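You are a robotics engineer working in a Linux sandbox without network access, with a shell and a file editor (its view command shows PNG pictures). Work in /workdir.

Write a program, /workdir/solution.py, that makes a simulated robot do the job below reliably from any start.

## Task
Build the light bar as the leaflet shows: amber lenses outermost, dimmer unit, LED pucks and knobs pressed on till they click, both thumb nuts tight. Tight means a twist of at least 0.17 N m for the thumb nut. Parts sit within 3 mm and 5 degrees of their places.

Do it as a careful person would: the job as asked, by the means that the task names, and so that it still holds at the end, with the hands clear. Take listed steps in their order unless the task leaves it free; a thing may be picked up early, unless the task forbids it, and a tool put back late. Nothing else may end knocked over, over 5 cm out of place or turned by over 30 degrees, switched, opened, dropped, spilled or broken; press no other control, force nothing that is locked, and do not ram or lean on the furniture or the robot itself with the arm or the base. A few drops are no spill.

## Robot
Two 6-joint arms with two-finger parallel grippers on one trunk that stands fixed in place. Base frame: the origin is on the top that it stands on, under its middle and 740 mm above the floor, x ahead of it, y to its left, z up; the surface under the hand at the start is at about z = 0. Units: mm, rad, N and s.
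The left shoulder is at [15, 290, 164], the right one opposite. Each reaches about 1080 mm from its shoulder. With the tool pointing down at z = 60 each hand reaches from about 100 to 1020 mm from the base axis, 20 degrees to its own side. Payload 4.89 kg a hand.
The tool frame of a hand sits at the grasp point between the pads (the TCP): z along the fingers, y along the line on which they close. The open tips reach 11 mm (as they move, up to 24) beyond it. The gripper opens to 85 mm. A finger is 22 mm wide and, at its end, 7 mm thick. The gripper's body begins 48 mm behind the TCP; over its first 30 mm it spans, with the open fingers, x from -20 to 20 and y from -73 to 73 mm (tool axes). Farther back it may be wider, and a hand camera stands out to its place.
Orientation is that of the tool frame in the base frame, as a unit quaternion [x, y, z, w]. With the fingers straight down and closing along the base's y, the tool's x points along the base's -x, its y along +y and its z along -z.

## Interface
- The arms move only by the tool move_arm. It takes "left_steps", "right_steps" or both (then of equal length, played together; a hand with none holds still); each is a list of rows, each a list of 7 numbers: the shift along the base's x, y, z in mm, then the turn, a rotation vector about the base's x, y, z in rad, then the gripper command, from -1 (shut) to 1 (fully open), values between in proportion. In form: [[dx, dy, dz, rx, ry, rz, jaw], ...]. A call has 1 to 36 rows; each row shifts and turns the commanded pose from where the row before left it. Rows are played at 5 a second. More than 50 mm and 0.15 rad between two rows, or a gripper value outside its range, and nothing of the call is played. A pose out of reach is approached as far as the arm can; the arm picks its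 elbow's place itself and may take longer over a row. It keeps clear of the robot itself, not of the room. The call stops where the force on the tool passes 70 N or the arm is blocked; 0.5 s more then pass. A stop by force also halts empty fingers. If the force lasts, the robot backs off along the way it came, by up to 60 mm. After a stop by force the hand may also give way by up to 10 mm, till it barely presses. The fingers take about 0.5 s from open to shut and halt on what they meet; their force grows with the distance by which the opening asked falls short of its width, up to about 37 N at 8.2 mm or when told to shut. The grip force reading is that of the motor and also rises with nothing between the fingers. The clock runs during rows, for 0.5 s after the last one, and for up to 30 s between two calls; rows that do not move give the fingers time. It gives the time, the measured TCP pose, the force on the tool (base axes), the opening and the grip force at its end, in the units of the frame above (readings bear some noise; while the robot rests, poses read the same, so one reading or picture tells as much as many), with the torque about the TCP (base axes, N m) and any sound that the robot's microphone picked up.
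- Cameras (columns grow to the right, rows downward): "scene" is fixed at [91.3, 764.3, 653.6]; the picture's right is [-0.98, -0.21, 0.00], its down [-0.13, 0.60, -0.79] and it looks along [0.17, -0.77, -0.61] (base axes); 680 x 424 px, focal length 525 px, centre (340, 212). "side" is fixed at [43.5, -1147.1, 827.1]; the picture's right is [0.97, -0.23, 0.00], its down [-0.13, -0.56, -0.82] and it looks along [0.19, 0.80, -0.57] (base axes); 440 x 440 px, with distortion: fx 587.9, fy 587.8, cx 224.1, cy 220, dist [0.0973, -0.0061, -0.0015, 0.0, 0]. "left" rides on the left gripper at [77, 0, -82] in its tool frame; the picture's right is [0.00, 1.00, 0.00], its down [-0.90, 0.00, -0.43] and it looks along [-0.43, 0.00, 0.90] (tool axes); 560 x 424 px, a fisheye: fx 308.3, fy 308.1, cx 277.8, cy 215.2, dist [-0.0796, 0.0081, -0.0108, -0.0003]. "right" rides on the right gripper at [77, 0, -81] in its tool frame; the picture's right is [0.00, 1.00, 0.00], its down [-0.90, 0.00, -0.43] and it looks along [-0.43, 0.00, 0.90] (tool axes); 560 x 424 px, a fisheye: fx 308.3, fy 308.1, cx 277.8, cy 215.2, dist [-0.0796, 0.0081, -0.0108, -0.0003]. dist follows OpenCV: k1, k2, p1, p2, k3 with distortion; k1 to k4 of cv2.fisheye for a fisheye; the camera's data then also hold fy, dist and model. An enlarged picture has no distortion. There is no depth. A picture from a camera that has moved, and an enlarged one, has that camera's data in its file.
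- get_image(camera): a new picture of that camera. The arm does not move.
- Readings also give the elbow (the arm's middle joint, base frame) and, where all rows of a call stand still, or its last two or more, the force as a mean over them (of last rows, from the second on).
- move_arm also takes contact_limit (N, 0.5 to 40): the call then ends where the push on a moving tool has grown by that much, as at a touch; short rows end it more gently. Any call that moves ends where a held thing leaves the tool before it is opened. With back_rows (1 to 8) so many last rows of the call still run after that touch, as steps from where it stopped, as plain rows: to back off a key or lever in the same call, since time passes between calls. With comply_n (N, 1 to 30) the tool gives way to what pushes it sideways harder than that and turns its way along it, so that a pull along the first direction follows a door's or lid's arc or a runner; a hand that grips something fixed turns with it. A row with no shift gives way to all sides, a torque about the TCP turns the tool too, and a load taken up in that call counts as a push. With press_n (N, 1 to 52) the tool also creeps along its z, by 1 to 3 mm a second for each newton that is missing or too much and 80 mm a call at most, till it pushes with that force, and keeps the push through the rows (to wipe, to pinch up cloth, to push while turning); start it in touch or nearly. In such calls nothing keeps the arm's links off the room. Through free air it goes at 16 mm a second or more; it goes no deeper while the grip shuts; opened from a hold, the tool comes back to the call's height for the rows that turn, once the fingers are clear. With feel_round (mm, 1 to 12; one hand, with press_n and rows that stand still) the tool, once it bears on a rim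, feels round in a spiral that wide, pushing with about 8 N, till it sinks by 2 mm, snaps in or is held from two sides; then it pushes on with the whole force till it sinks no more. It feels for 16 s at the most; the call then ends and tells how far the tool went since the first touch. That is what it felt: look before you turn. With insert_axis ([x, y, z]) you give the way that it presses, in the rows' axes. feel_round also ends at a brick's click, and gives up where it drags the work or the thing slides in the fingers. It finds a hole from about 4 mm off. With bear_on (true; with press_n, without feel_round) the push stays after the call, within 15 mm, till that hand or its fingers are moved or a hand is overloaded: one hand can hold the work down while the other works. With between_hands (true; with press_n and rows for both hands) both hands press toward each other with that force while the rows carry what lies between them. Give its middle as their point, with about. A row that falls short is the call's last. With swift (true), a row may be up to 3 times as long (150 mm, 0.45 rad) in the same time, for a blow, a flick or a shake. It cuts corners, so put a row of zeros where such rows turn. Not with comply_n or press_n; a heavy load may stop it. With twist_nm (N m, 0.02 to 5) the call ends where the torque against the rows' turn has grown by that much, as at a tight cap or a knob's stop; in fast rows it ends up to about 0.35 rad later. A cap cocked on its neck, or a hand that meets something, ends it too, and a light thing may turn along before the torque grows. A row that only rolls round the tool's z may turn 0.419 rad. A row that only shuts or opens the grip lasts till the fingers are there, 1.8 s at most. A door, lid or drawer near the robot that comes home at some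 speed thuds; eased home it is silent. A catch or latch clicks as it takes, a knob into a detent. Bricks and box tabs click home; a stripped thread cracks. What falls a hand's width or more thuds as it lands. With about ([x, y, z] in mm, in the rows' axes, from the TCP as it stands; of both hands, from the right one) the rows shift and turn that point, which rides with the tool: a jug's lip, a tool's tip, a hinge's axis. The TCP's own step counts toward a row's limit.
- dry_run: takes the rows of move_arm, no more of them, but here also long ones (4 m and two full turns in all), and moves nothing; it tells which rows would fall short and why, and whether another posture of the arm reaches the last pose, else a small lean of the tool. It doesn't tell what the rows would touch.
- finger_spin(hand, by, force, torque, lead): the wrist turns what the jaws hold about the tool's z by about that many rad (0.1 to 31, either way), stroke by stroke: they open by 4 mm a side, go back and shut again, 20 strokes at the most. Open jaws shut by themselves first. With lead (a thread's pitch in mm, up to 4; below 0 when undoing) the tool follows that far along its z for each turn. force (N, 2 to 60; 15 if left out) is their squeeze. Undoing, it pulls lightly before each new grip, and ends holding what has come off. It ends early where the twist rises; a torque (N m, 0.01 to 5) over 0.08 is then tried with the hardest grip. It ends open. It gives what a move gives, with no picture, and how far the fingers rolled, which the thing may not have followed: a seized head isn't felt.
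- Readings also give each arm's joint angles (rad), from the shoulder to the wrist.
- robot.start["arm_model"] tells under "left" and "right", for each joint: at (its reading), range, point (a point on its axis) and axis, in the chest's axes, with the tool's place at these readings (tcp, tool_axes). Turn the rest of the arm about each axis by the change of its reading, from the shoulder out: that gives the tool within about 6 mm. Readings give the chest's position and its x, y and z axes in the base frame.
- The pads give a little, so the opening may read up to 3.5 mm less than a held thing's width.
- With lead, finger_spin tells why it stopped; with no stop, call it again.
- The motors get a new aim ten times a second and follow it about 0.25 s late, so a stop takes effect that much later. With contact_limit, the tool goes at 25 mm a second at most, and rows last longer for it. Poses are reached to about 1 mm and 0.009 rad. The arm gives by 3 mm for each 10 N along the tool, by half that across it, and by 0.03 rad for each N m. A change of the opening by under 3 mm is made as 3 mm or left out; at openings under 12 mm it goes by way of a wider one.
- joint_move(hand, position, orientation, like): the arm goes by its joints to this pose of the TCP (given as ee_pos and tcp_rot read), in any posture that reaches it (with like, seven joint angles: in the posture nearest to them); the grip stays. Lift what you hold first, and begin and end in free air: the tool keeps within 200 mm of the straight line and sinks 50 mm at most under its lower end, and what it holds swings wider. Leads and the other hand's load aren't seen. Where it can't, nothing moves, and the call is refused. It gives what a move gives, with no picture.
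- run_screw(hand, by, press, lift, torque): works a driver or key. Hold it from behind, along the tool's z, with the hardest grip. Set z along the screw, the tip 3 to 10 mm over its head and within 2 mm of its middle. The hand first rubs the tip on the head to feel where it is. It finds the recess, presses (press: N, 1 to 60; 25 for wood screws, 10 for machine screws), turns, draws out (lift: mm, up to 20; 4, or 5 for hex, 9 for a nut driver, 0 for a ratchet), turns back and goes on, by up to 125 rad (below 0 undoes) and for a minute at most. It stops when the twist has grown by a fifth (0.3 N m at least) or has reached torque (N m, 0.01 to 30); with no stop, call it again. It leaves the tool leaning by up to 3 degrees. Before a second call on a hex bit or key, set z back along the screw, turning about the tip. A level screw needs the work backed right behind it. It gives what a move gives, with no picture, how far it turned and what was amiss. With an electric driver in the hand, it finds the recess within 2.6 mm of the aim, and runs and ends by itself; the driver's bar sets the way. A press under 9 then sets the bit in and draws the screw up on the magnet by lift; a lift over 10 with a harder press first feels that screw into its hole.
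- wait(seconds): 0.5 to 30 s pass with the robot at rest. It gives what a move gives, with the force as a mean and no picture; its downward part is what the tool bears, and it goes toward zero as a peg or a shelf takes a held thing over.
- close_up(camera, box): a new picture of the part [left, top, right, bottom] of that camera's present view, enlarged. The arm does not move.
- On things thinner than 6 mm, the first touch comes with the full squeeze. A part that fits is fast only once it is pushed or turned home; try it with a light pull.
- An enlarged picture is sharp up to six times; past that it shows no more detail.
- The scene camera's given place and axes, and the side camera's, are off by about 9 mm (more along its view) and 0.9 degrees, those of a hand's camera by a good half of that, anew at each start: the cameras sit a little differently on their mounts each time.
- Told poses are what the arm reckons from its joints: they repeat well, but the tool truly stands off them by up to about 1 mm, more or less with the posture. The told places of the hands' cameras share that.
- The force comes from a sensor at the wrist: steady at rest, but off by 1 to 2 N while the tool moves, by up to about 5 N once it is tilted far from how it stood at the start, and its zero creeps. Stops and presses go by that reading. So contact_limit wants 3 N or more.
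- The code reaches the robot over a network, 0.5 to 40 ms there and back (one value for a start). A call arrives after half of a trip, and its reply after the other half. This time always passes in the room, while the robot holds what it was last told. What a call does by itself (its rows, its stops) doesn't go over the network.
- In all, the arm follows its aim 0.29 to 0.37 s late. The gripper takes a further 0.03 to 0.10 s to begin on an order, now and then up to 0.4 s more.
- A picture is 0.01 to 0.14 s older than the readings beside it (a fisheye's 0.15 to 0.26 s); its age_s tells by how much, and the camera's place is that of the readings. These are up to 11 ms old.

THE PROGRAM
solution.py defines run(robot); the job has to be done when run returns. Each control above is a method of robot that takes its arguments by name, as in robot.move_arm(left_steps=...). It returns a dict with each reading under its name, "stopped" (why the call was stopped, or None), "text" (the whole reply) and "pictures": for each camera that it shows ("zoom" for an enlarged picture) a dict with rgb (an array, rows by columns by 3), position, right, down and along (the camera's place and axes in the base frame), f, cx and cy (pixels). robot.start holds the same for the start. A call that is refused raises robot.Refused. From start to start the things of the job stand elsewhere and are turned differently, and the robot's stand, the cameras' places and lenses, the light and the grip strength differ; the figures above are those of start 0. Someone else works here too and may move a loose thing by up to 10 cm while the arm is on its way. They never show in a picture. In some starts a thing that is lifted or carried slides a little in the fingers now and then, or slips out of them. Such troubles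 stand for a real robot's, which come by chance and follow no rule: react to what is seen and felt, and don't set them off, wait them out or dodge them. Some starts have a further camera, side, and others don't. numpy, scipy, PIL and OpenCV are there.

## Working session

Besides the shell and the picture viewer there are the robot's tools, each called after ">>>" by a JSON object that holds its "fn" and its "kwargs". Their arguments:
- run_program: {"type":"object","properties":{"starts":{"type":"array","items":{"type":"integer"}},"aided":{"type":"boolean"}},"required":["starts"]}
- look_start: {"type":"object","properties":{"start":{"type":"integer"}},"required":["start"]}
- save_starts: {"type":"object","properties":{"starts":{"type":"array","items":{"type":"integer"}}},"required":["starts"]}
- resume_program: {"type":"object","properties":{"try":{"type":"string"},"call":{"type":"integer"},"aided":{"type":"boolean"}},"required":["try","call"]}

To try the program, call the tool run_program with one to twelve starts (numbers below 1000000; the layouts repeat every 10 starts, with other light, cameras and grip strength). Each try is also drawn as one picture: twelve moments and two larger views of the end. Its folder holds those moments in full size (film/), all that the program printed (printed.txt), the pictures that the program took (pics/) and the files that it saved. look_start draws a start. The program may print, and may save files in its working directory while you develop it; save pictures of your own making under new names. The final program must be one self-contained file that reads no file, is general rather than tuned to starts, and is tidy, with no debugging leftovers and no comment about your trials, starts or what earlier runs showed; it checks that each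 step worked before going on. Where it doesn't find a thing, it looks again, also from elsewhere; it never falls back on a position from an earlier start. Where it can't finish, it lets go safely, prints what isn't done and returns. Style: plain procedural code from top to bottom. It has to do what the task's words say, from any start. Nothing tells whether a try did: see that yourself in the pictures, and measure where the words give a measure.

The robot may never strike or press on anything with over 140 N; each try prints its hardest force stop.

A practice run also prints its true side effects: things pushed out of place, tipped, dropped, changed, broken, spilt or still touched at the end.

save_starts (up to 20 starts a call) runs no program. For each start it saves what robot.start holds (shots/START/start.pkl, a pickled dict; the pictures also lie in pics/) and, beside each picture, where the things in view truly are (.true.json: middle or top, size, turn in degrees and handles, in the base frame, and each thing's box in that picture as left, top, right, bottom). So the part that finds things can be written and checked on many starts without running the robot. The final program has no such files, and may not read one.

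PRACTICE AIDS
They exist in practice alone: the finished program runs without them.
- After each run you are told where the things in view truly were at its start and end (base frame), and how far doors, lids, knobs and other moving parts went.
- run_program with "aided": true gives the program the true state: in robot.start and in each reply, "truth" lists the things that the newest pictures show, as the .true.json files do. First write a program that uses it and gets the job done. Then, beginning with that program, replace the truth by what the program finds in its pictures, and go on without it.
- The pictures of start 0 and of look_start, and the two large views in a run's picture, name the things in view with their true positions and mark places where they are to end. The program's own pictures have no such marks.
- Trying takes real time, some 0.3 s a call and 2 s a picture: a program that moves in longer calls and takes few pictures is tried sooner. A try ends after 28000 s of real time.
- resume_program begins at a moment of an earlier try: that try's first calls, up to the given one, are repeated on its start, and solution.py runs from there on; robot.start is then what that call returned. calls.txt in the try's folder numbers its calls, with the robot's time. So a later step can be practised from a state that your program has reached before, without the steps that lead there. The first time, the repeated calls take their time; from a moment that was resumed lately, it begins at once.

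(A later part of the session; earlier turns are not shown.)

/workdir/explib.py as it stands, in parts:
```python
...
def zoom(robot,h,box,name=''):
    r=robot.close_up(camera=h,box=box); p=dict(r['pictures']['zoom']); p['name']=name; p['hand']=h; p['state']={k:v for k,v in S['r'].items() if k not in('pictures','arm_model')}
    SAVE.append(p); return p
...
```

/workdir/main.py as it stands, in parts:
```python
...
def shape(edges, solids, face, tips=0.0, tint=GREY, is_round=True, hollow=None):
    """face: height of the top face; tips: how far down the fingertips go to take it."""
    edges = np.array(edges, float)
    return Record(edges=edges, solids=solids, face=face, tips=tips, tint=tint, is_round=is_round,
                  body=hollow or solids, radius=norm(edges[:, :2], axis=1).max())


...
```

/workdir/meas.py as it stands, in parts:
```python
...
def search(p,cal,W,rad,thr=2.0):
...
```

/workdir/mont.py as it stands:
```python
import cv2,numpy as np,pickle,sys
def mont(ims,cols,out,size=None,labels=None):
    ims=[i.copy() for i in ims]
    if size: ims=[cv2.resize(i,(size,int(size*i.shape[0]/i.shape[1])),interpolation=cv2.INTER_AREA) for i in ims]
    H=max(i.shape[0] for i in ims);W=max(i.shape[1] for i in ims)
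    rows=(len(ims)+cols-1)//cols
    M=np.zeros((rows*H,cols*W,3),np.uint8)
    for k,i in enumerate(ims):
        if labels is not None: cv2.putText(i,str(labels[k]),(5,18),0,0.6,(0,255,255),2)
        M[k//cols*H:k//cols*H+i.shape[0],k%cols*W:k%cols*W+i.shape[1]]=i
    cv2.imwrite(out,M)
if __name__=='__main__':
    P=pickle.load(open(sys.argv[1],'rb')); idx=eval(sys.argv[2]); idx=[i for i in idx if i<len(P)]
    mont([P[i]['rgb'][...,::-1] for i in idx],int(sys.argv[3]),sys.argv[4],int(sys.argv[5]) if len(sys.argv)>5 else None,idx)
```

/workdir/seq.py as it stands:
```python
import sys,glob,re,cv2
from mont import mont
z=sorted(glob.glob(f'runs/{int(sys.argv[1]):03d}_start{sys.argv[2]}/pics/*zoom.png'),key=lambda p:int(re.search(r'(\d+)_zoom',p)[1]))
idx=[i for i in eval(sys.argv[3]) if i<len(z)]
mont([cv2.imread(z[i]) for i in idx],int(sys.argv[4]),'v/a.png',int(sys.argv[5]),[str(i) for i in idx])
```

>>> {"fn": "run_program", "kwargs": {"starts": [170,171,172,173,174,175,176,177,178,179,184,187]}}

```text
start 170: the program ran to its end; ended at 1740 s after 1128 calls; force stops 0; side effects: none; picture: runs/045_start170/film.png
truly, at the start (base frame, mm): heat sink middle [225.0, -32.0, 40.0], turned -97.0 degrees; reflector cup middle [286.0, 355.0, 21.0], turned -85.0 degrees; amber lens middle [225.0, -285.0, 13.0], turned -97.0 degrees; reflector cup middle [358.0, 363.0, 21.0], turned -85.0 degrees; opal lens middle [287.0, -368.0, 13.0], turned -97.0 degrees; reflector cup middle [362.0, 291.0, 21.0], turned -85.0 degrees; opal lens middle [214.0, -357.0, 13.0], turned -97.0 degrees; reflector cup middle [371.0, 218.0, 21.0], turned -85.0 degrees; amber lens middle [298.0, -293.0, 13.0], turned -97.0 degrees; light bar cover middle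 [354.0, -39.0, 23.0], turned -77.0 degrees; spacer sleeve middle [205.0, -432.0, 25.0], turned -97.0 degrees; spacer sleeve middle [264.0, -440.0, 25.0], turned -97.0 degrees; dimmer unit middle [211.0, 345.0, 32.0], turned -82.0 degrees; led puck middle [215.0, 267.0, 10.0], turned -85.0 degrees; led puck middle [224.0, 204.0, 10.0], turned -85.0 degrees; led puck middle [292.0, 207.0, 10.0], turned -85.0 degrees
truly, at the end (base frame, mm): heat sink middle [224.0, -33.0, 40.0], turned -97.0 degrees; reflector cup middle [238.0, 70.0, 41.0], turned -137.0 degrees; amber lens middle [212.0, -137.0, 61.0], turned -74.0 degrees; reflector cup middle [217.0, -89.0, 41.0], turned -138.0 degrees; opal lens middle [218.0, -89.0, 61.0], turned -75.0 degrees; reflector cup middle [212.0, -136.0, 41.0], turned -137.0 degrees; opal lens middle [233.0, 22.0, 61.0], turned -61.0 degrees; reflector cup middle [232.0, 22.0, 41.0], turned -124.0 degrees; amber lens middle [239.0, 70.0, 61.0], turned -60.0 degrees; light bar cover middle [225.0, -33.0, 47.0], turned -97.0 degrees; spacer sleeve middle [242.0, 107.0, 45.0], turned -30.0 degrees; spacer sleeve middle [207.0, -172.0, 45.0], turned -31.0 degrees; dimmer unit middle [224.0, -33.0, 52.0], turned -97.0 degrees; led puck middle [231.0, 23.0, 30.0], turned -122.0 degrees; led puck middle [217.0, -89.0, 30.0], turned -131.0 degrees; led puck middle [237.0, 70.0, 30.0], turned -108.0 degrees
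The opal lens slipped out of the fingers.
The thumb nut slipped out of the fingers.
The light bar is built.

start 171: the program ran to its end; ended at 1827 s after 1238 calls; force stops 0; side effects: none; picture: runs/045_start171/film.png
truly, at the start (base frame, mm): heat sink middle [197.0, 114.0, 40.0], turned -96.0 degrees; reflector cup middle [360.0, 510.0, 21.0], turned -89.0 degrees; amber lens middle [184.0, -138.0, 13.0], turned -101.0 degrees; reflector cup middle [432.0, 513.0, 21.0], turned -89.0 degrees; opal lens middle [241.0, -224.0, 13.0], turned -101.0 degrees; reflector cup middle [431.0, 441.0, 21.0], turned -89.0 degrees; opal lens middle [168.0, -208.0, 13.0], turned -101.0 degrees; reflector cup middle [435.0, 368.0, 21.0], turned -89.0 degrees; amber lens middle [256.0, -150.0, 13.0], turned -101.0 degrees; light bar cover middle [382.0, 133.0, 23.0], turned -95.0 degrees; spacer sleeve middle [154.0, -283.0, 25.0], turned -101.0 degrees; spacer sleeve middle [213.0, -294.0, 25.0], turned -101.0 degrees; dimmer unit middle [284.0, 504.0, 32.0], turned -86.0 degrees; led puck middle [283.0, 426.0, 10.0], turned -89.0 degrees; led puck middle [288.0, 362.0, 10.0], turned -89.0 degrees; led puck middle [356.0, 362.0, 10.0], turned -89.0 degrees
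truly, at the end (base frame, mm): heat sink middle [193.0, 114.0, 40.0], turned -94.0 degrees; reflector cup middle [197.0, 170.0, 41.0], turned -168.0 degrees; amber lens middle [185.0, 11.0, 61.0], turned -90.0 degrees; reflector cup middle [185.0, 11.0, 41.0], turned -168.0 degrees; opal lens middle [189.0, 58.0, 61.0], turned -76.0 degrees; reflector cup middle [190.0, 58.0, 41.0], turned -153.0 degrees; opal lens middle [198.0, 169.0, 61.0], turned -91.0 degrees; reflector cup middle [201.0, 218.0, 41.0], turned -138.0 degrees; amber lens middle [201.0, 218.0, 61.0], turned 135.0 degrees; light bar cover middle [192.0, 114.0, 47.0], turned -94.0 degrees; spacer sleeve middle [183.0, -27.0, 45.0], turned -90.0 degrees; spacer sleeve middle [204.0, 255.0, 45.0], turned 180.0 degrees; dimmer unit middle [193.0, 114.0, 52.0], turned 86.0 degrees; led puck middle [185.0, 11.0, 30.0], turned -154.0 degrees; led puck middle [189.0, 59.0, 30.0], turned -137.0 degrees; led puck middle [197.0, 170.0, 30.0], turned -153.0 degrees
The light bar is built.

start 172: the program ran to its end; ended at 1434 s after 787 calls; force stops 0; side effects: none; picture: runs/045_start172/film.png
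truly, at the start (base frame, mm): heat sink middle [187.0, -82.0, 40.0], turned 88.0 degrees; reflector cup middle [261.0, 344.0, 21.0], turned -82.0 degrees; amber lens middle [292.0, -327.0, 13.0], turned -109.0 degrees; reflector cup middle [332.0, 357.0, 21.0], turned -82.0 degrees; opal lens middle [336.0, -421.0, 13.0], turned -109.0 degrees; reflector cup middle [341.0, 285.0, 21.0], turned -82.0 degrees; opal lens middle [266.0, -395.0, 13.0], turned -109.0 degrees; reflector cup middle [354.0, 214.0, 21.0], turned -82.0 degrees; amber lens middle [361.0, -349.0, 13.0], turned -109.0 degrees; light bar cover middle [356.0, -71.0, 23.0], turned 70.0 degrees; spacer sleeve middle [242.0, -467.0, 25.0], turned -109.0 degrees; spacer sleeve middle [299.0, -486.0, 25.0], turned -109.0 degrees; dimmer unit middle [187.0, 329.0, 32.0], turned -79.0 degrees; led puck middle [196.0, 252.0, 10.0], turned -82.0 degrees; led puck middle [209.0, 189.0, 10.0], turned -82.0 degrees; led puck middle [277.0, 197.0, 10.0], turned -82.0 degrees
truly, at the end (base frame, mm): heat sink middle [186.0, -83.0, 40.0], turned 88.0 degrees; reflector cup middle [188.0, -28.0, 41.0], turned -144.0 degrees; amber lens middle [190.0, 21.0, 61.0], turned -52.0 degrees; reflector cup middle [191.0, 20.0, 41.0], turned -143.0 degrees; opal lens middle [184.0, -139.0, 61.0], turned -36.0 degrees; reflector cup middle [182.0, -187.0, 41.0], turned -99.0 degrees; opal lens middle [188.0, -28.0, 61.0], turned -36.0 degrees; reflector cup middle [184.0, -139.0, 41.0], turned -129.0 degrees; amber lens middle [182.0, -186.0, 61.0], turned -66.0 degrees; light bar cover middle [187.0, -83.0, 47.0], turned 88.0 degrees; spacer sleeve middle [180.0, -224.0, 45.0], turned -7.0 degrees; spacer sleeve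 middle [192.0, 58.0, 45.0], turned -22.0 degrees; dimmer unit middle [186.0, -83.0, 52.0], turned -93.0 degrees; led puck middle [188.0, -27.0, 30.0], turned -99.0 degrees; led puck middle [184.0, -139.0, 30.0], turned -99.0 degrees; led puck middle [190.0, 21.0, 30.0], turned -114.0 degrees
The light bar is built.

start 173: the program ran to its end; ended at 1431 s after 830 calls; force stops 0; side effects: none; picture: runs/045_start173/film.png
truly, at the start (base frame, mm): heat sink middle [251.0, -71.0, 40.0], turned -96.0 degrees; reflector cup middle [266.0, 348.0, 21.0], turned -93.0 degrees; amber lens middle [219.0, -342.0, 13.0], turned -97.0 degrees; reflector cup middle [338.0, 347.0, 21.0], turned -93.0 degrees; opal lens middle [281.0, -424.0, 13.0], turned -97.0 degrees; reflector cup middle [332.0, 275.0, 21.0], turned -93.0 degrees; opal lens middle [208.0, -413.0, 13.0], turned -97.0 degrees; reflector cup middle [332.0, 202.0, 21.0], turned -93.0 degrees; amber lens middle [291.0, -349.0, 13.0], turned -97.0 degrees; light bar cover middle [387.0, -102.0, 23.0], turned -96.0 degrees; spacer sleeve middle [199.0, -489.0, 25.0], turned -97.0 degrees; spacer sleeve middle [258.0, -496.0, 25.0], turned -97.0 degrees; dimmer unit middle [190.0, 348.0, 32.0], turned -90.0 degrees; led puck middle [184.0, 270.0, 10.0], turned -93.0 degrees; led puck middle [185.0, 206.0, 10.0], turned -93.0 degrees; led puck middle [253.0, 201.0, 10.0], turned -93.0 degrees
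truly, at the end (base frame, mm): heat sink middle [251.0, -72.0, 40.0], turned -96.0 degrees; reflector cup middle [246.0, -128.0, 41.0], turned -144.0 degrees; amber lens middle [242.0, -175.0, 61.0], turned -73.0 degrees; reflector cup middle [257.0, -16.0, 41.0], turned -144.0 degrees; opal lens middle [257.0, -16.0, 61.0], turned -27.0 degrees; reflector cup middle [241.0, -175.0, 41.0], turned -128.0 degrees; opal lens middle [246.0, -128.0, 61.0], turned -42.0 degrees; reflector cup middle [262.0, 31.0, 41.0], turned -113.0 degrees; amber lens middle [262.0, 31.0, 61.0], turned -43.0 degrees; light bar cover middle [251.0, -71.0, 47.0], turned -96.0 degrees; spacer sleeve middle [265.0, 68.0, 45.0], turned 3.0 degrees; spacer sleeve middle [236.0, -212.0, 45.0], turned -13.0 degrees; dimmer unit middle [251.0, -72.0, 52.0], turned -96.0 degrees; led puck middle [256.0, -16.0, 30.0], turned -129.0 degrees; led puck middle [245.0, -128.0, 30.0], turned -98.0 degrees; led puck middle [261.0, 32.0, 30.0], turned -114.0 degrees
The light bar is built.

start 174: the program ran to its end; ended at 1444 s after 806 calls; force stops 0; side effects: none; picture: runs/045_start174/film.png
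truly, at the start (base frame, mm): heat sink middle [229.0, 11.0, 40.0], turned -89.0 degrees; reflector cup middle [278.0, 410.0, 21.0], turned -90.0 degrees; amber lens middle [223.0, -301.0, 13.0], turned -64.0 degrees; reflector cup middle [350.0, 412.0, 21.0], turned -90.0 degrees; opal lens middle [321.0, -335.0, 13.0], turned -64.0 degrees; reflector cup middle [348.0, 340.0, 21.0], turned -90.0 degrees; opal lens middle [253.0, -366.0, 13.0], turned -64.0 degrees; reflector cup middle [350.0, 267.0, 21.0], turned -90.0 degrees; amber lens middle [288.0, -267.0, 13.0], turned -64.0 degrees; light bar cover middle [356.0, 5.0, 23.0], turned -86.0 degrees; spacer sleeve middle [287.0, -434.0, 25.0], turned -64.0 degrees; spacer sleeve middle [341.0, -408.0, 25.0], turned -64.0 degrees; dimmer unit middle [202.0, 406.0, 32.0], turned -87.0 degrees; led puck middle [199.0, 328.0, 10.0], turned -90.0 degrees; led puck middle [203.0, 264.0, 10.0], turned -90.0 degrees; led puck middle [271.0, 262.0, 10.0], turned -90.0 degrees
truly, at the end (base frame, mm): heat sink middle [227.0, 10.0, 40.0], turned -90.0 degrees; reflector cup middle [228.0, -94.0, 41.0], turned -165.0 degrees; amber lens middle [227.0, 113.0, 61.0], turned -18.0 degrees; reflector cup middle [228.0, -46.0, 41.0], turned -165.0 degrees; opal lens middle [228.0, -46.0, 61.0], turned -19.0 degrees; reflector cup middle [226.0, 114.0, 41.0], turned -135.0 degrees; opal lens middle [227.0, 65.0, 61.0], turned -4.0 degrees; reflector cup middle [227.0, 65.0, 41.0], turned -119.0 degrees; amber lens middle [228.0, -94.0, 61.0], turned -33.0 degrees; light bar cover middle [227.0, 9.0, 47.0], turned -90.0 degrees; spacer sleeve middle [226.0, 151.0, 45.0], turned 13.0 degrees; spacer sleeve middle [228.0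, -131.0, 45.0], turned 12.0 degrees; dimmer unit middle [227.0, 10.0, 52.0], turned -90.0 degrees; led puck middle [226.0, 114.0, 30.0], turned -131.0 degrees; led puck middle [227.0, -46.0, 30.0], turned -120.0 degrees; led puck middle [227.0, -94.0, 30.0], turned -150.0 degrees
The cover slipped out of the fingers.
The light bar is built.

start 175: the program ran to its end; ended at 1434 s after 799 calls; force stops 0; side effects: none; picture: runs/045_start175/film.png
truly, at the start (base frame, mm): heat sink middle [272.0, 18.0, 40.0], turned -90.0 degrees; reflector cup middle [345.0, 435.0, 21.0], turned -100.0 degrees; amber lens middle [195.0, -278.0, 13.0], turned -87.0 degrees; reflector cup middle [416.0, 424.0, 21.0], turned -100.0 degrees; opal lens middle [271.0, -348.0, 13.0], turned -87.0 degrees; reflector cup middle [401.0, 354.0, 21.0], turned -100.0 degrees; opal lens middle [197.0, -350.0, 13.0], turned -87.0 degrees; reflector cup middle [391.0, 281.0, 21.0], turned -100.0 degrees; amber lens middle [268.0, -272.0, 13.0], turned -87.0 degrees; light bar cover middle [412.0, 6.0, 23.0], turned -113.0 degrees; spacer sleeve middle [201.0, -426.0, 25.0], turned -87.0 degrees; spacer sleeve middle [261.0, -423.0, 25.0], turned -87.0 degrees; dimmer unit middle [269.0, 444.0, 32.0], turned -97.0 degrees; led puck middle [253.0, 368.0, 10.0], turned -100.0 degrees; led puck middle [246.0, 304.0, 10.0], turned -100.0 degrees; led puck middle [313.0, 290.0, 10.0], turned -100.0 degrees
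truly, at the end (base frame, mm): heat sink middle [270.0, 17.0, 40.0], turned -90.0 degrees; reflector cup middle [271.0, -87.0, 41.0], turned -159.0 degrees; amber lens middle [272.0, -87.0, 61.0], turned -72.0 degrees; reflector cup middle [271.0, -39.0, 41.0], turned -160.0 degrees; opal lens middle [271.0, 72.0, 61.0], turned -42.0 degrees; reflector cup middle [271.0, 73.0, 41.0], turned -145.0 degrees; opal lens middle [271.0, -39.0, 61.0], turned -56.0 degrees; reflector cup middle [271.0, 121.0, 41.0], turned -149.0 degrees; amber lens middle [271.0, 121.0, 61.0], turned -42.0 degrees; light bar cover middle [271.0, 16.0, 47.0], turned -90.0 degrees; spacer sleeve middle [270.0, 158.0, 45.0], turned -13.0 degrees; spacer sleeve middle [271.0, -124.0, 45.0], turned -32.0 degrees; dimmer unit middle [270.0, 17.0, 52.0], turned -90.0 degrees; led puck middle [270.0, 121.0, 30.0], turned -145.0 degrees; led puck middle [271.0, -39.0, 30.0], turned -130.0 degrees; led puck middle [271.0, -87.0, 30.0], turned -130.0 degrees
The dimmer unit slipped out of the fingers.
The light bar is built.

start 176: the program ran to its end; ended at 1429 s after 686 calls; force stops 0; side effects: none; picture: runs/045_start176/film.png
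truly, at the start (base frame, mm): heat sink middle [235.0, -92.0, 40.0], turned -88.0 degrees; reflector cup middle [240.0, 300.0, 21.0], turned -89.0 degrees; amber lens middle [254.0, -344.0, 13.0], turned -84.0 degrees; reflector cup middle [312.0, 303.0, 21.0], turned -89.0 degrees; opal lens middle [333.0, -411.0, 13.0], turned -84.0 degrees; reflector cup middle [311.0, 231.0, 21.0], turned -89.0 degrees; opal lens middle [259.0, -416.0, 13.0], turned -84.0 degrees; reflector cup middle [315.0, 158.0, 21.0], turned -89.0 degrees; amber lens middle [327.0, -335.0, 13.0], turned -84.0 degrees; light bar cover middle [392.0, -77.0, 23.0], turned -81.0 degrees; spacer sleeve middle [266.0, -492.0, 25.0], turned -84.0 degrees; spacer sleeve middle [326.0, -486.0, 25.0], turned -84.0 degrees; dimmer unit middle [164.0, 296.0, 32.0], turned -86.0 degrees; led puck middle [163.0, 218.0, 10.0], turned -89.0 degrees; led puck middle [168.0, 154.0, 10.0], turned -89.0 degrees; led puck middle [236.0, 152.0, 10.0], turned -89.0 degrees
truly, at the end (base frame, mm): heat sink middle [232.0, -92.0, 40.0], turned -89.0 degrees; reflector cup middle [231.0, -37.0, 41.0], turned -134.0 degrees; amber lens middle [230.0, 12.0, 61.0], turned -23.0 degrees; reflector cup middle [233.0, -148.0, 41.0], turned -134.0 degrees; opal lens middle [233.0, -148.0, 61.0], turned -24.0 degrees; reflector cup middle [230.0, 12.0, 41.0], turned -133.0 degrees; opal lens middle [231.0, -37.0, 61.0], turned -24.0 degrees; reflector cup middle [234.0, -197.0, 41.0], turned -118.0 degrees; amber lens middle [233.0, -197.0, 61.0], turned -53.0 degrees; light bar cover middle [232.0, -93.0, 47.0], turned -89.0 degrees; spacer sleeve middle [230.0, 49.0, 45.0], turned 7.0 degrees; spacer sleeve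 middle [234.0, -234.0, 45.0], turned 6.0 degrees; dimmer unit middle [232.0, -92.0, 52.0], turned -89.0 degrees; led puck middle [230.0, 12.0, 30.0], turned -88.0 degrees; led puck middle [234.0, -196.0, 30.0], turned -102.0 degrees; led puck middle [231.0, -36.0, 30.0], turned -103.0 degrees
The light bar is built.

start 177: the program ran to its end; ended at 1407 s after 756 calls; force stops 0; side effects: none; picture: runs/045_start177/film.png
truly, at the start (base frame, mm): heat sink middle [255.0, 12.0, 40.0], turned -89.0 degrees; reflector cup middle [277.0, 445.0, 21.0], turned -66.0 degrees; amber lens middle [259.0, -229.0, 13.0], turned -101.0 degrees; reflector cup middle [342.0, 477.0, 21.0], turned -66.0 degrees; opal lens middle [315.0, -316.0, 13.0], turned -101.0 degrees; reflector cup middle [369.0, 410.0, 21.0], turned -66.0 degrees; opal lens middle [243.0, -300.0, 13.0], turned -101.0 degrees; reflector cup middle [402.0, 345.0, 21.0], turned -66.0 degrees; amber lens middle [331.0, -242.0, 13.0], turned -101.0 degrees; light bar cover middle [429.0, 10.0, 23.0], turned 100.0 degrees; spacer sleeve middle [227.0, -374.0, 25.0], turned -101.0 degrees; spacer sleeve middle [286.0, -386.0, 25.0], turned -101.0 degrees; dimmer unit middle [209.0, 411.0, 32.0], turned -63.0 degrees; led puck middle [239.0, 339.0, 10.0], turned -66.0 degrees; led puck middle [269.0, 282.0, 10.0], turned -66.0 degrees; led puck middle [332.0, 308.0, 10.0], turned -66.0 degrees
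truly, at the end (base frame, mm): heat sink middle [254.0, 12.0, 40.0], turned -89.0 degrees; reflector cup middle [257.0, -93.0, 41.0], turned -140.0 degrees; amber lens middle [253.0, 116.0, 61.0], turned -56.0 degrees; reflector cup middle [254.0, 68.0, 41.0], turned -140.0 degrees; opal lens middle [254.0, 68.0, 61.0], turned -55.0 degrees; reflector cup middle [256.0, -44.0, 41.0], turned -124.0 degrees; opal lens middle [256.0, -43.0, 61.0], turned -70.0 degrees; reflector cup middle [253.0, 116.0, 41.0], turned -110.0 degrees; amber lens middle [257.0, -92.0, 61.0], turned -71.0 degrees; light bar cover middle [255.0, 12.0, 47.0], turned 91.0 degrees; spacer sleeve middle [257.0, -129.0, 45.0], turned -41.0 degrees; spacer sleeve middle [252.0, 153.0, 45.0], turned -40.0 degrees; dimmer unit middle [254.0, 12.0, 52.0], turned -89.0 degrees; led puck middle [253.0, 116.0, 30.0], turned -95.0 degrees; led puck middle [255.0, -44.0, 30.0], turned -95.0 degrees; led puck middle [256.0, -92.0, 30.0], turned -125.0 degrees
The light bar is built.

start 178: the program ran to its end; ended at 1466 s after 718 calls; force stops 0; side effects: none; picture: runs/045_start178/film.png
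truly, at the start (base frame, mm): heat sink middle [181.0, -70.0, 40.0], turned 117.0 degrees; reflector cup middle [330.0, 360.0, 21.0], turned -102.0 degrees; amber lens middle [253.0, -302.0, 13.0], turned -92.0 degrees; reflector cup middle [401.0, 347.0, 21.0], turned -102.0 degrees; opal lens middle [323.0, -378.0, 13.0], turned -92.0 degrees; reflector cup middle [384.0, 277.0, 21.0], turned -102.0 degrees; opal lens middle [249.0, -374.0, 13.0], turned -92.0 degrees; reflector cup middle [371.0, 205.0, 21.0], turned -102.0 degrees; amber lens middle [326.0, -302.0, 13.0], turned -92.0 degrees; light bar cover middle [392.0, -32.0, 23.0], turned -93.0 degrees; spacer sleeve middle [246.0, -450.0, 25.0], turned -92.0 degrees; spacer sleeve middle [306.0, -452.0, 25.0], turned -92.0 degrees; dimmer unit middle [255.0, 372.0, 32.0], turned -99.0 degrees; led puck middle [236.0, 296.0, 10.0], turned -102.0 degrees; led puck middle [227.0, 233.0, 10.0], turned -102.0 degrees; led puck middle [293.0, 217.0, 10.0], turned -102.0 degrees
truly, at the end (base frame, mm): heat sink middle [200.0, -57.0, 40.0], turned 96.0 degrees; reflector cup middle [206.0, -112.0, 41.0], turned -156.0 degrees; amber lens middle [189.0, 47.0, 61.0], turned -56.0 degrees; reflector cup middle [211.0, -160.0, 41.0], turned -157.0 degrees; opal lens middle [194.0, -1.0, 61.0], turned -41.0 degrees; reflector cup middle [189.0, 47.0, 41.0], turned -141.0 degrees; opal lens middle [205.0, -111.0, 61.0], turned -41.0 degrees; reflector cup middle [194.0, -1.0, 41.0], turned -141.0 degrees; amber lens middle [211.0, -160.0, 61.0], turned -56.0 degrees; light bar cover middle [200.0, -56.0, 47.0], turned -84.0 degrees; spacer sleeve middle [216.0, -196.0, 45.0], turned 4.0 degrees; spacer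 sleeve middle [185.0, 84.0, 45.0], turned 4.0 degrees; dimmer unit middle [200.0, -57.0, 52.0], turned 96.0 degrees; led puck middle [194.0, -1.0, 30.0], turned -156.0 degrees; led puck middle [206.0, -112.0, 30.0], turned -126.0 degrees; led puck middle [189.0, 47.0, 30.0], turned -126.0 degrees
The light bar is built.

start 179: the program ran to its end; ended at 1514 s after 854 calls; force stops 0; side effects: none; picture: runs/045_start179/film.png
truly, at the start (base frame, mm): heat sink middle [227.0, 21.0, 40.0], turned -95.0 degrees; reflector cup middle [280.0, 434.0, 21.0], turned -87.0 degrees; amber lens middle [236.0, -255.0, 13.0], turned -105.0 degrees; reflector cup middle [352.0, 440.0, 21.0], turned -87.0 degrees; opal lens middle [287.0, -345.0, 13.0], turned -105.0 degrees; reflector cup middle [354.0, 368.0, 21.0], turned -87.0 degrees; opal lens middle [216.0, -324.0, 13.0], turned -105.0 degrees; reflector cup middle [361.0, 295.0, 21.0], turned -87.0 degrees; amber lens middle [307.0, -272.0, 13.0], turned -105.0 degrees; light bar cover middle [364.0, 49.0, 23.0], turned -100.0 degrees; spacer sleeve middle [197.0, -398.0, 25.0], turned -105.0 degrees; spacer sleeve middle [255.0, -413.0, 25.0], turned -105.0 degrees; dimmer unit middle [205.0, 425.0, 32.0], turned -84.0 degrees; led puck middle [207.0, 347.0, 10.0], turned -87.0 degrees; led puck middle [215.0, 284.0, 10.0], turned -87.0 degrees; led puck middle [283.0, 285.0, 10.0], turned -87.0 degrees
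truly, at the end (base frame, mm): heat sink middle [224.0, 20.0, 40.0], turned -96.0 degrees; reflector cup middle [215.0, -83.0, 41.0], turned -153.0 degrees; amber lens middle [235.0, 124.0, 61.0], turned -81.0 degrees; reflector cup middle [231.0, 75.0, 41.0], turned -153.0 degrees; opal lens middle [231.0, 75.0, 61.0], turned -51.0 degrees; reflector cup middle [235.0, 124.0, 41.0], turned -138.0 degrees; opal lens middle [219.0, -35.0, 61.0], turned -65.0 degrees; reflector cup middle [219.0, -36.0, 41.0], turned -138.0 degrees; amber lens middle [215.0, -83.0, 61.0], turned -62.0 degrees; light bar cover middle [225.0, 20.0, 47.0], turned -96.0 degrees; spacer sleeve middle [238.0, 160.0, 45.0], turned -50.0 degrees; spacer sleeve middle [211.0, -121.0, 45.0], turned -32.0 degrees; dimmer unit middle [224.0, 20.0, 52.0], turned -96.0 degrees; led puck middle [230.0, 75.0, 30.0], turned -137.0 degrees; led puck middle [219.0, -36.0, 30.0], turned -108.0 degrees; led puck middle [214.0, -84.0, 30.0], turned -122.0 degrees
The light bar is built.

start 184: the program ran to its end; ended at 1434 s after 764 calls; force stops 0; side effects: none; picture: runs/045_start184/film.png
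truly, at the start (base frame, mm): heat sink middle [229.0, 11.0, 40.0], turned -89.0 degrees; reflector cup middle [278.0, 410.0, 21.0], turned -90.0 degrees; amber lens middle [223.0, -301.0, 13.0], turned -64.0 degrees; reflector cup middle [350.0, 412.0, 21.0], turned -90.0 degrees; opal lens middle [321.0, -335.0, 13.0], turned -64.0 degrees; reflector cup middle [347.0, 340.0, 21.0], turned -90.0 degrees; opal lens middle [253.0, -366.0, 13.0], turned -64.0 degrees; reflector cup middle [350.0, 267.0, 21.0], turned -90.0 degrees; amber lens middle [288.0, -266.0, 13.0], turned -64.0 degrees; light bar cover middle [356.0, 5.0, 23.0], turned -86.0 degrees; spacer sleeve middle [287.0, -434.0, 25.0], turned -64.0 degrees; spacer sleeve middle [341.0, -408.0, 25.0], turned -64.0 degrees; dimmer unit middle [202.0, 407.0, 32.0], turned -87.0 degrees; led puck middle [199.0, 329.0, 10.0], turned -90.0 degrees; led puck middle [203.0, 265.0, 10.0], turned -90.0 degrees; led puck middle [271.0, 262.0, 10.0], turned -90.0 degrees
truly, at the end (base frame, mm): heat sink middle [225.0, 9.0, 40.0], turned -90.0 degrees; reflector cup middle [226.0, -95.0, 41.0], turned -165.0 degrees; amber lens middle [226.0, -95.0, 61.0], turned -33.0 degrees; reflector cup middle [226.0, 113.0, 41.0], turned -149.0 degrees; opal lens middle [226.0, -47.0, 61.0], turned -19.0 degrees; reflector cup middle [226.0, -47.0, 41.0], turned -150.0 degrees; opal lens middle [226.0, 64.0, 61.0], turned -4.0 degrees; reflector cup middle [225.0, 64.0, 41.0], turned -120.0 degrees; amber lens middle [226.0, 113.0, 61.0], turned -19.0 degrees; light bar cover middle [224.0, 9.0, 47.0], turned -90.0 degrees; spacer sleeve middle [225.0, -132.0, 45.0], turned 12.0 degrees; dimmer unit middle [225.0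, 9.0, 52.0], turned -90.0 degrees; led puck middle [225.0, 65.0, 30.0], turned -135.0 degrees; led puck middle [225.0, -47.0, 30.0], turned -121.0 degrees; led puck middle [225.0, -95.0, 30.0], turned -135.0 degrees; led puck middle [225.0, 113.0, 30.0], turned -135.0 degrees
The light bar is built.

start 187: the program ran to its end; ended at 1416 s after 761 calls; force stops 0; side effects: none; picture: runs/045_start187/film.png
truly, at the start (base frame, mm): heat sink middle [255.0, 12.0, 40.0], turned -89.0 degrees; reflector cup middle [277.0, 445.0, 21.0], turned -66.0 degrees; amber lens middle [259.0, -229.0, 13.0], turned -101.0 degrees; reflector cup middle [342.0, 477.0, 21.0], turned -66.0 degrees; opal lens middle [315.0, -316.0, 13.0], turned -101.0 degrees; reflector cup middle [369.0, 410.0, 21.0], turned -66.0 degrees; opal lens middle [243.0, -300.0, 13.0], turned -101.0 degrees; reflector cup middle [402.0, 345.0, 21.0], turned -66.0 degrees; amber lens middle [331.0, -242.0, 13.0], turned -101.0 degrees; light bar cover middle [429.0, 10.0, 23.0], turned 100.0 degrees; spacer sleeve middle [227.0, -374.0, 25.0], turned -101.0 degrees; spacer sleeve middle [286.0, -386.0, 25.0], turned -101.0 degrees; dimmer unit middle [209.0, 411.0, 32.0], turned -63.0 degrees; led puck middle [239.0, 339.0, 10.0], turned -66.0 degrees; led puck middle [269.0, 282.0, 10.0], turned -66.0 degrees; led puck middle [332.0, 308.0, 10.0], turned -66.0 degrees
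truly, at the end (base frame, mm): heat sink middle [253.0, 12.0, 40.0], turned -89.0 degrees; reflector cup middle [256.0, -92.0, 41.0], turned -139.0 degrees; amber lens middle [251.0, 116.0, 61.0], turned -70.0 degrees; reflector cup middle [251.0, 116.0, 41.0], turned -139.0 degrees; opal lens middle [252.0, 68.0, 61.0], turned -55.0 degrees; reflector cup middle [253.0, 68.0, 41.0], turned -124.0 degrees; opal lens middle [256.0, -44.0, 61.0], turned -70.0 degrees; reflector cup middle [255.0, -44.0, 41.0], turned -124.0 degrees; amber lens middle [256.0, -91.0, 61.0], turned -70.0 degrees; light bar cover middle [253.0, 11.0, 47.0], turned 91.0 degrees; spacer sleeve middle [250.0, 153.0, 45.0], turned -40.0 degrees; spacer sleeve middle [257.0, -128.0, 45.0], turned -40.0 degrees; dimmer unit middle [253.0, 12.0, 52.0], turned -88.0 degrees; led puck middle [252.0, 68.0, 30.0], turned -125.0 degrees; led puck middle [256.0, -92.0, 30.0], turned -109.0 degrees; led puck middle [255.0, -44.0, 30.0], turned -124.0 degrees
The light bar is built.
```

```bash
cd /workdir && cat ends.py wide.py | head -40; python3 ends.py 45; cp v/a.png v/b.png; python3 wide.py 45; ls runs/045_start184/pics | grep -c png; cat runs/045_start184/printed.txt; grep -c finger_spin runs/045_start*/calls.txt
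```

```text
import sys,glob,cv2,re,numpy as np
from mont import mont
ims=[];names=[]
for d in sorted(glob.glob(f'runs/{int(sys.argv[1]):03d}_*')):
    f=cv2.imread(sorted(glob.glob(d+'/film/*.png'))[-1])
    z=sorted(glob.glob(d+'/pics/*zoom.png'),key=lambda p:int(re.search(r'(\d+)_zoom',p)[1]))[-1]
    h,w=f.shape[:2]; hsv=cv2.cvtColor(f,cv2.COLOR_BGR2HSV)
    red=((hsv[...,0]<6)|(hsv[...,0]>174))&(hsv[...,1]>150)&(hsv[...,2]>70); red[:int(.2*h)]=0; red[:,:int(.2*w)]=0; red[:,int(.8*w):]=0
    ys,xs=np.nonzero(red); cx,cy=(int(np.median(xs)),int(np.median(ys))) if len(xs) else (w//2,h//2)
    cx=np.clip(cx,90,w-90); cy=np.clip(cy,90,h-90)
    ims+=[f[cy-90:cy+90,cx-90:cx+90],cv2.imread(z)]; names+=[d.split('start')[1]+' end',d.split('start')[1]+' last look']
mont(ims,6,'v/a.png',300,names)
import sys,glob,re,json
for d in sorted(glob.glob(f'runs/{int(sys.argv[1]):03d}_*')):
    z=sorted(glob.glob(d+'/pics/*zoom.json'),key=lambda p:int(re.search(r'(\d+)_zoom',p)[1]))
    P=[json.load(open(p)) for p in z]
    print(d[-3:],len(z),'wide at',[i for i,p in enumerate(P) if p['position'][2]>400 and i>=15])
170 118 wide at [66, 67, 68, 69, 98, 99, 100, 101]
171 121 wide at []
172 95 wide at []
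173 95 wide at []
174 106 wide at [78, 79, 80, 81, 82, 83, 84, 85]
175 102 wide at [18, 19, 20, 21]
176 95 wide at []
177 100 wide at [44, 45, 46, 47]
178 101 wide at [21, 22, 23, 24]
179 100 wide at [16, 17, 18, 19]
184 95 wide at []
187 100 wide at [24, 25, 26, 27]
99
The light bar is built.
runs/045_start170/calls.txt:8
runs/045_start171/calls.txt:9
runs/045_start172/calls.txt:8
runs/045_start173/calls.txt:8
runs/045_start174/calls.txt:6
runs/045_start175/calls.txt:7
runs/045_start176/calls.txt:9
runs/045_start177/calls.txt:6
runs/045_start178/calls.txt:8
runs/045_start179/calls.txt:8
runs/045_start184/calls.txt:8
runs/045_start187/calls.txt:7
```

View /workdir/v/b.png

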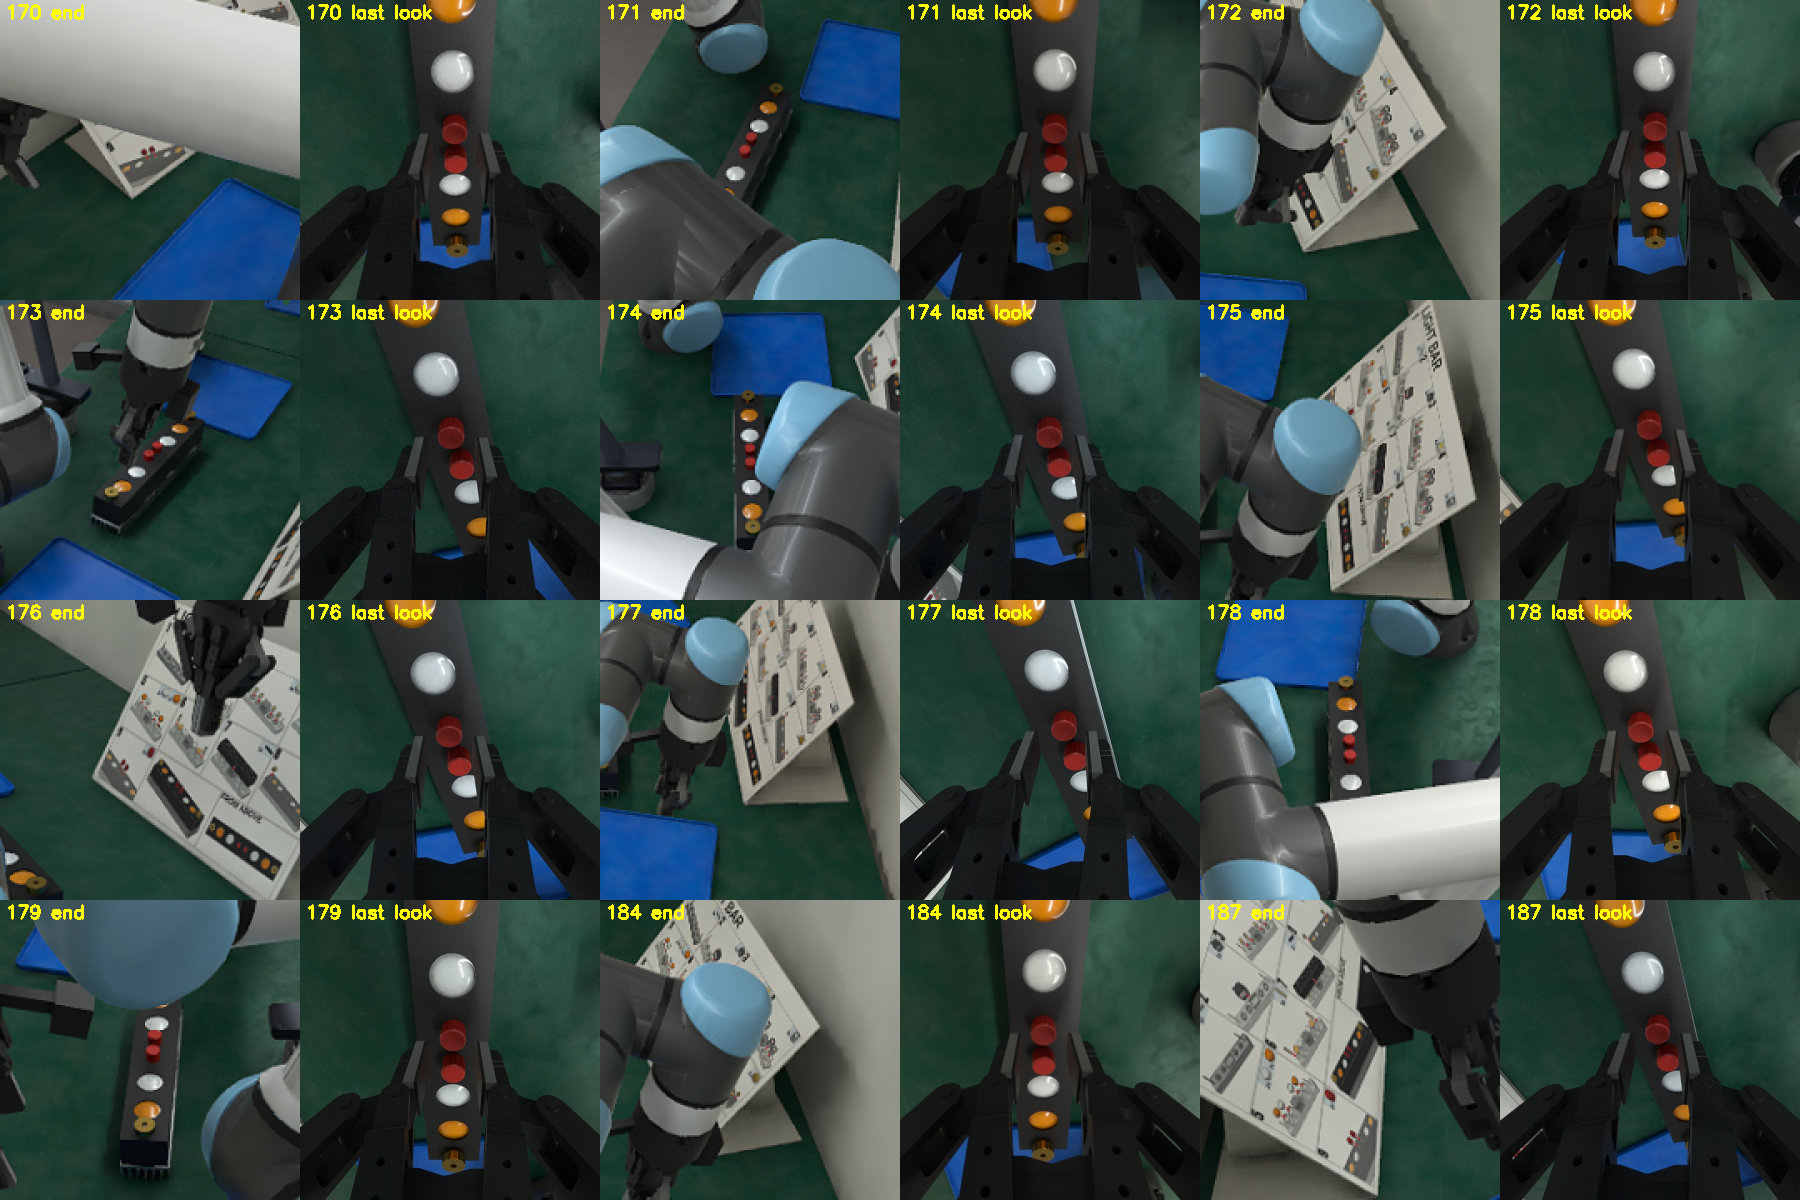

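View /workdir/v/a.png

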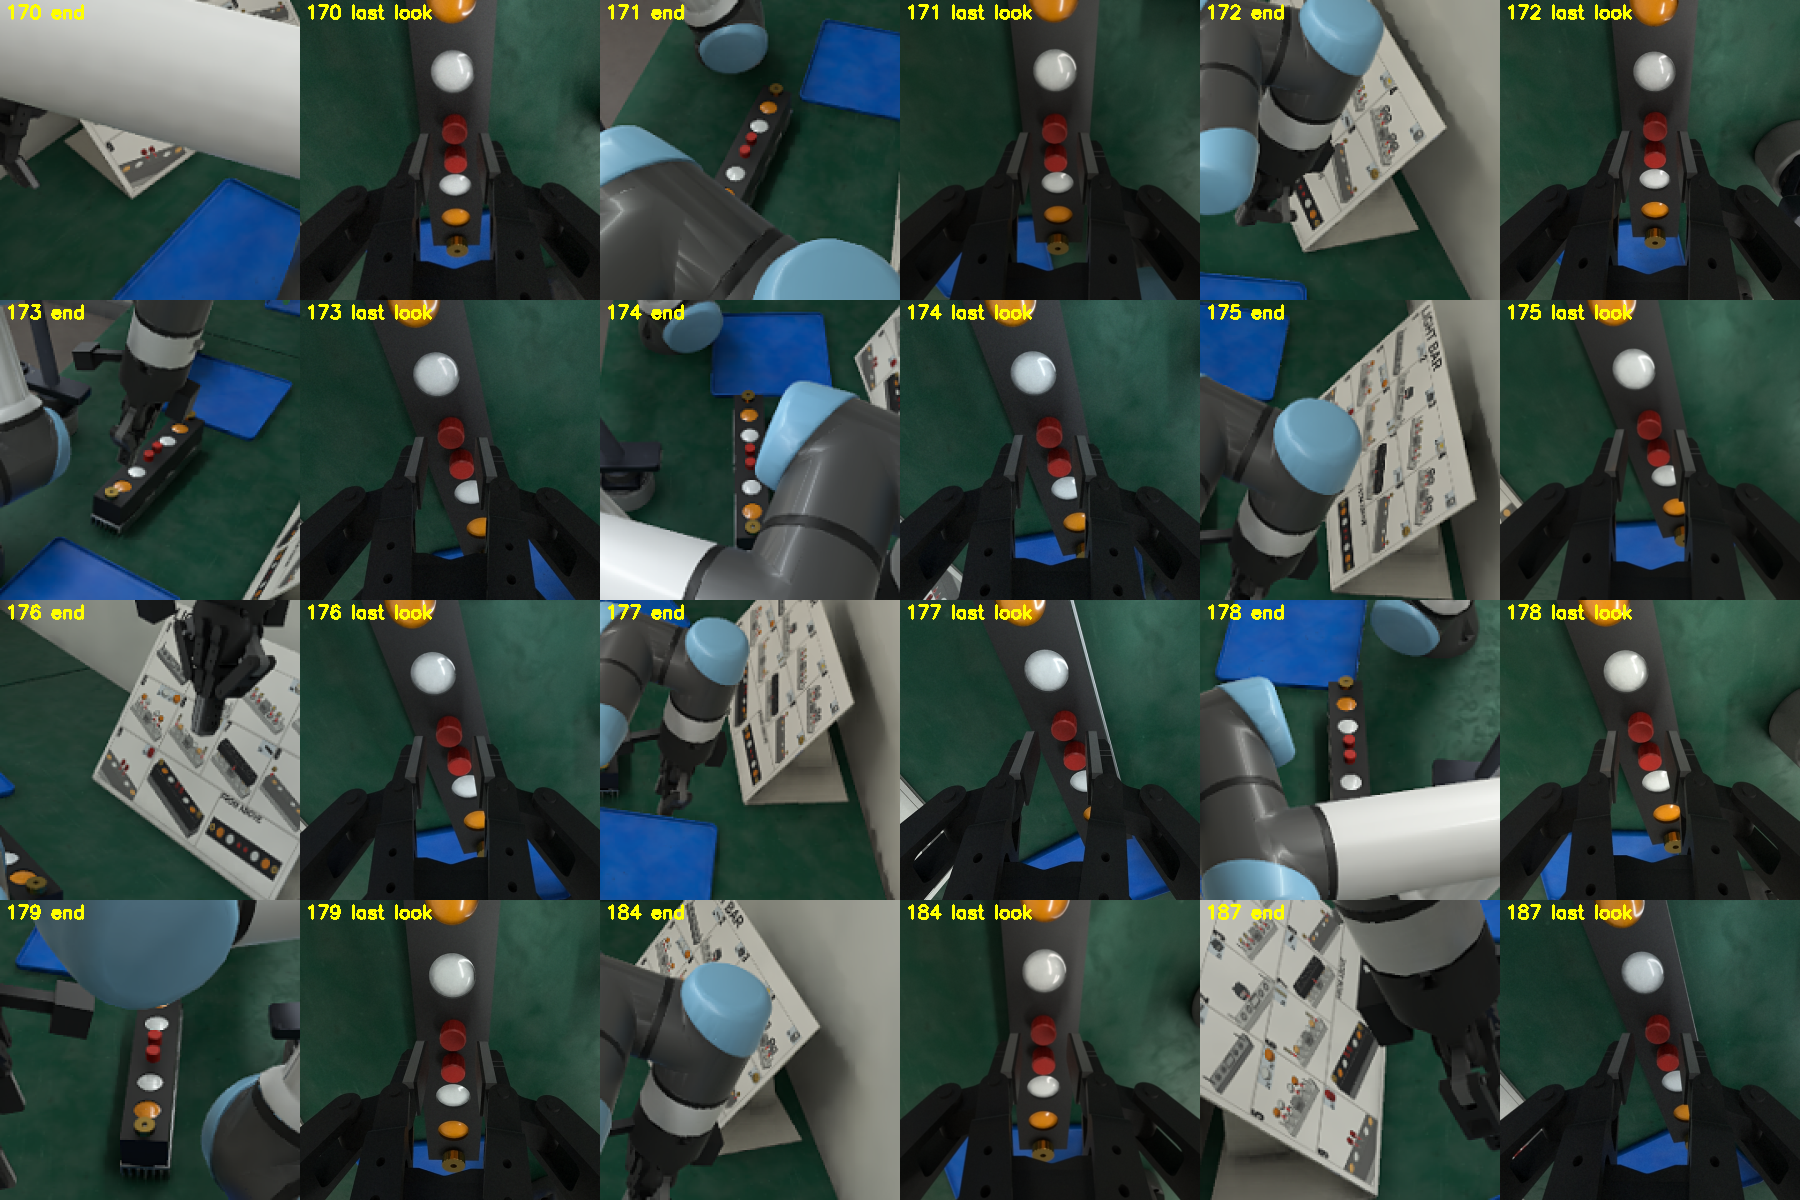

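```bash
cd /workdir && cat > nuts.py <<'E'
import glob,re,cv2,numpy as np
from mont import mont
ims=[];names=[]
def zooms(d): return sorted(glob.glob(d+'/pics/*zoom.png'),key=lambda p:int(re.search(r'(\d+)_zoom',p)[1]))
def mid(p,k=.25):
    im=cv2.imread(p); h,w=im.shape[:2]; return im[int(k*h):int((1-k)*h),int(k*w):int((1-k)*w)]
for d in sorted(glob.glob('runs/045_*')):
    z=zooms(d); n=0; spun=False
    for l in open(d+'/calls.txt'):
        if 'finger_spin' in l: spun=True
        if 'close_up' in l:
            if spun: ims.append(mid(z[n])); names.append(d[-3:]+' nut'); spun=False
            n+=1
z=zooms('runs/045_start184')
for i in (70,74): ims.append(mid(z[i],.15)); names.append(f'184 #{i}')
mont(ims,9,'v/b.png',170,names)
E
python3 nuts.py; python3 seq.py 45 171 "range(36,100)" 13 115
```

```text
(no output)
```

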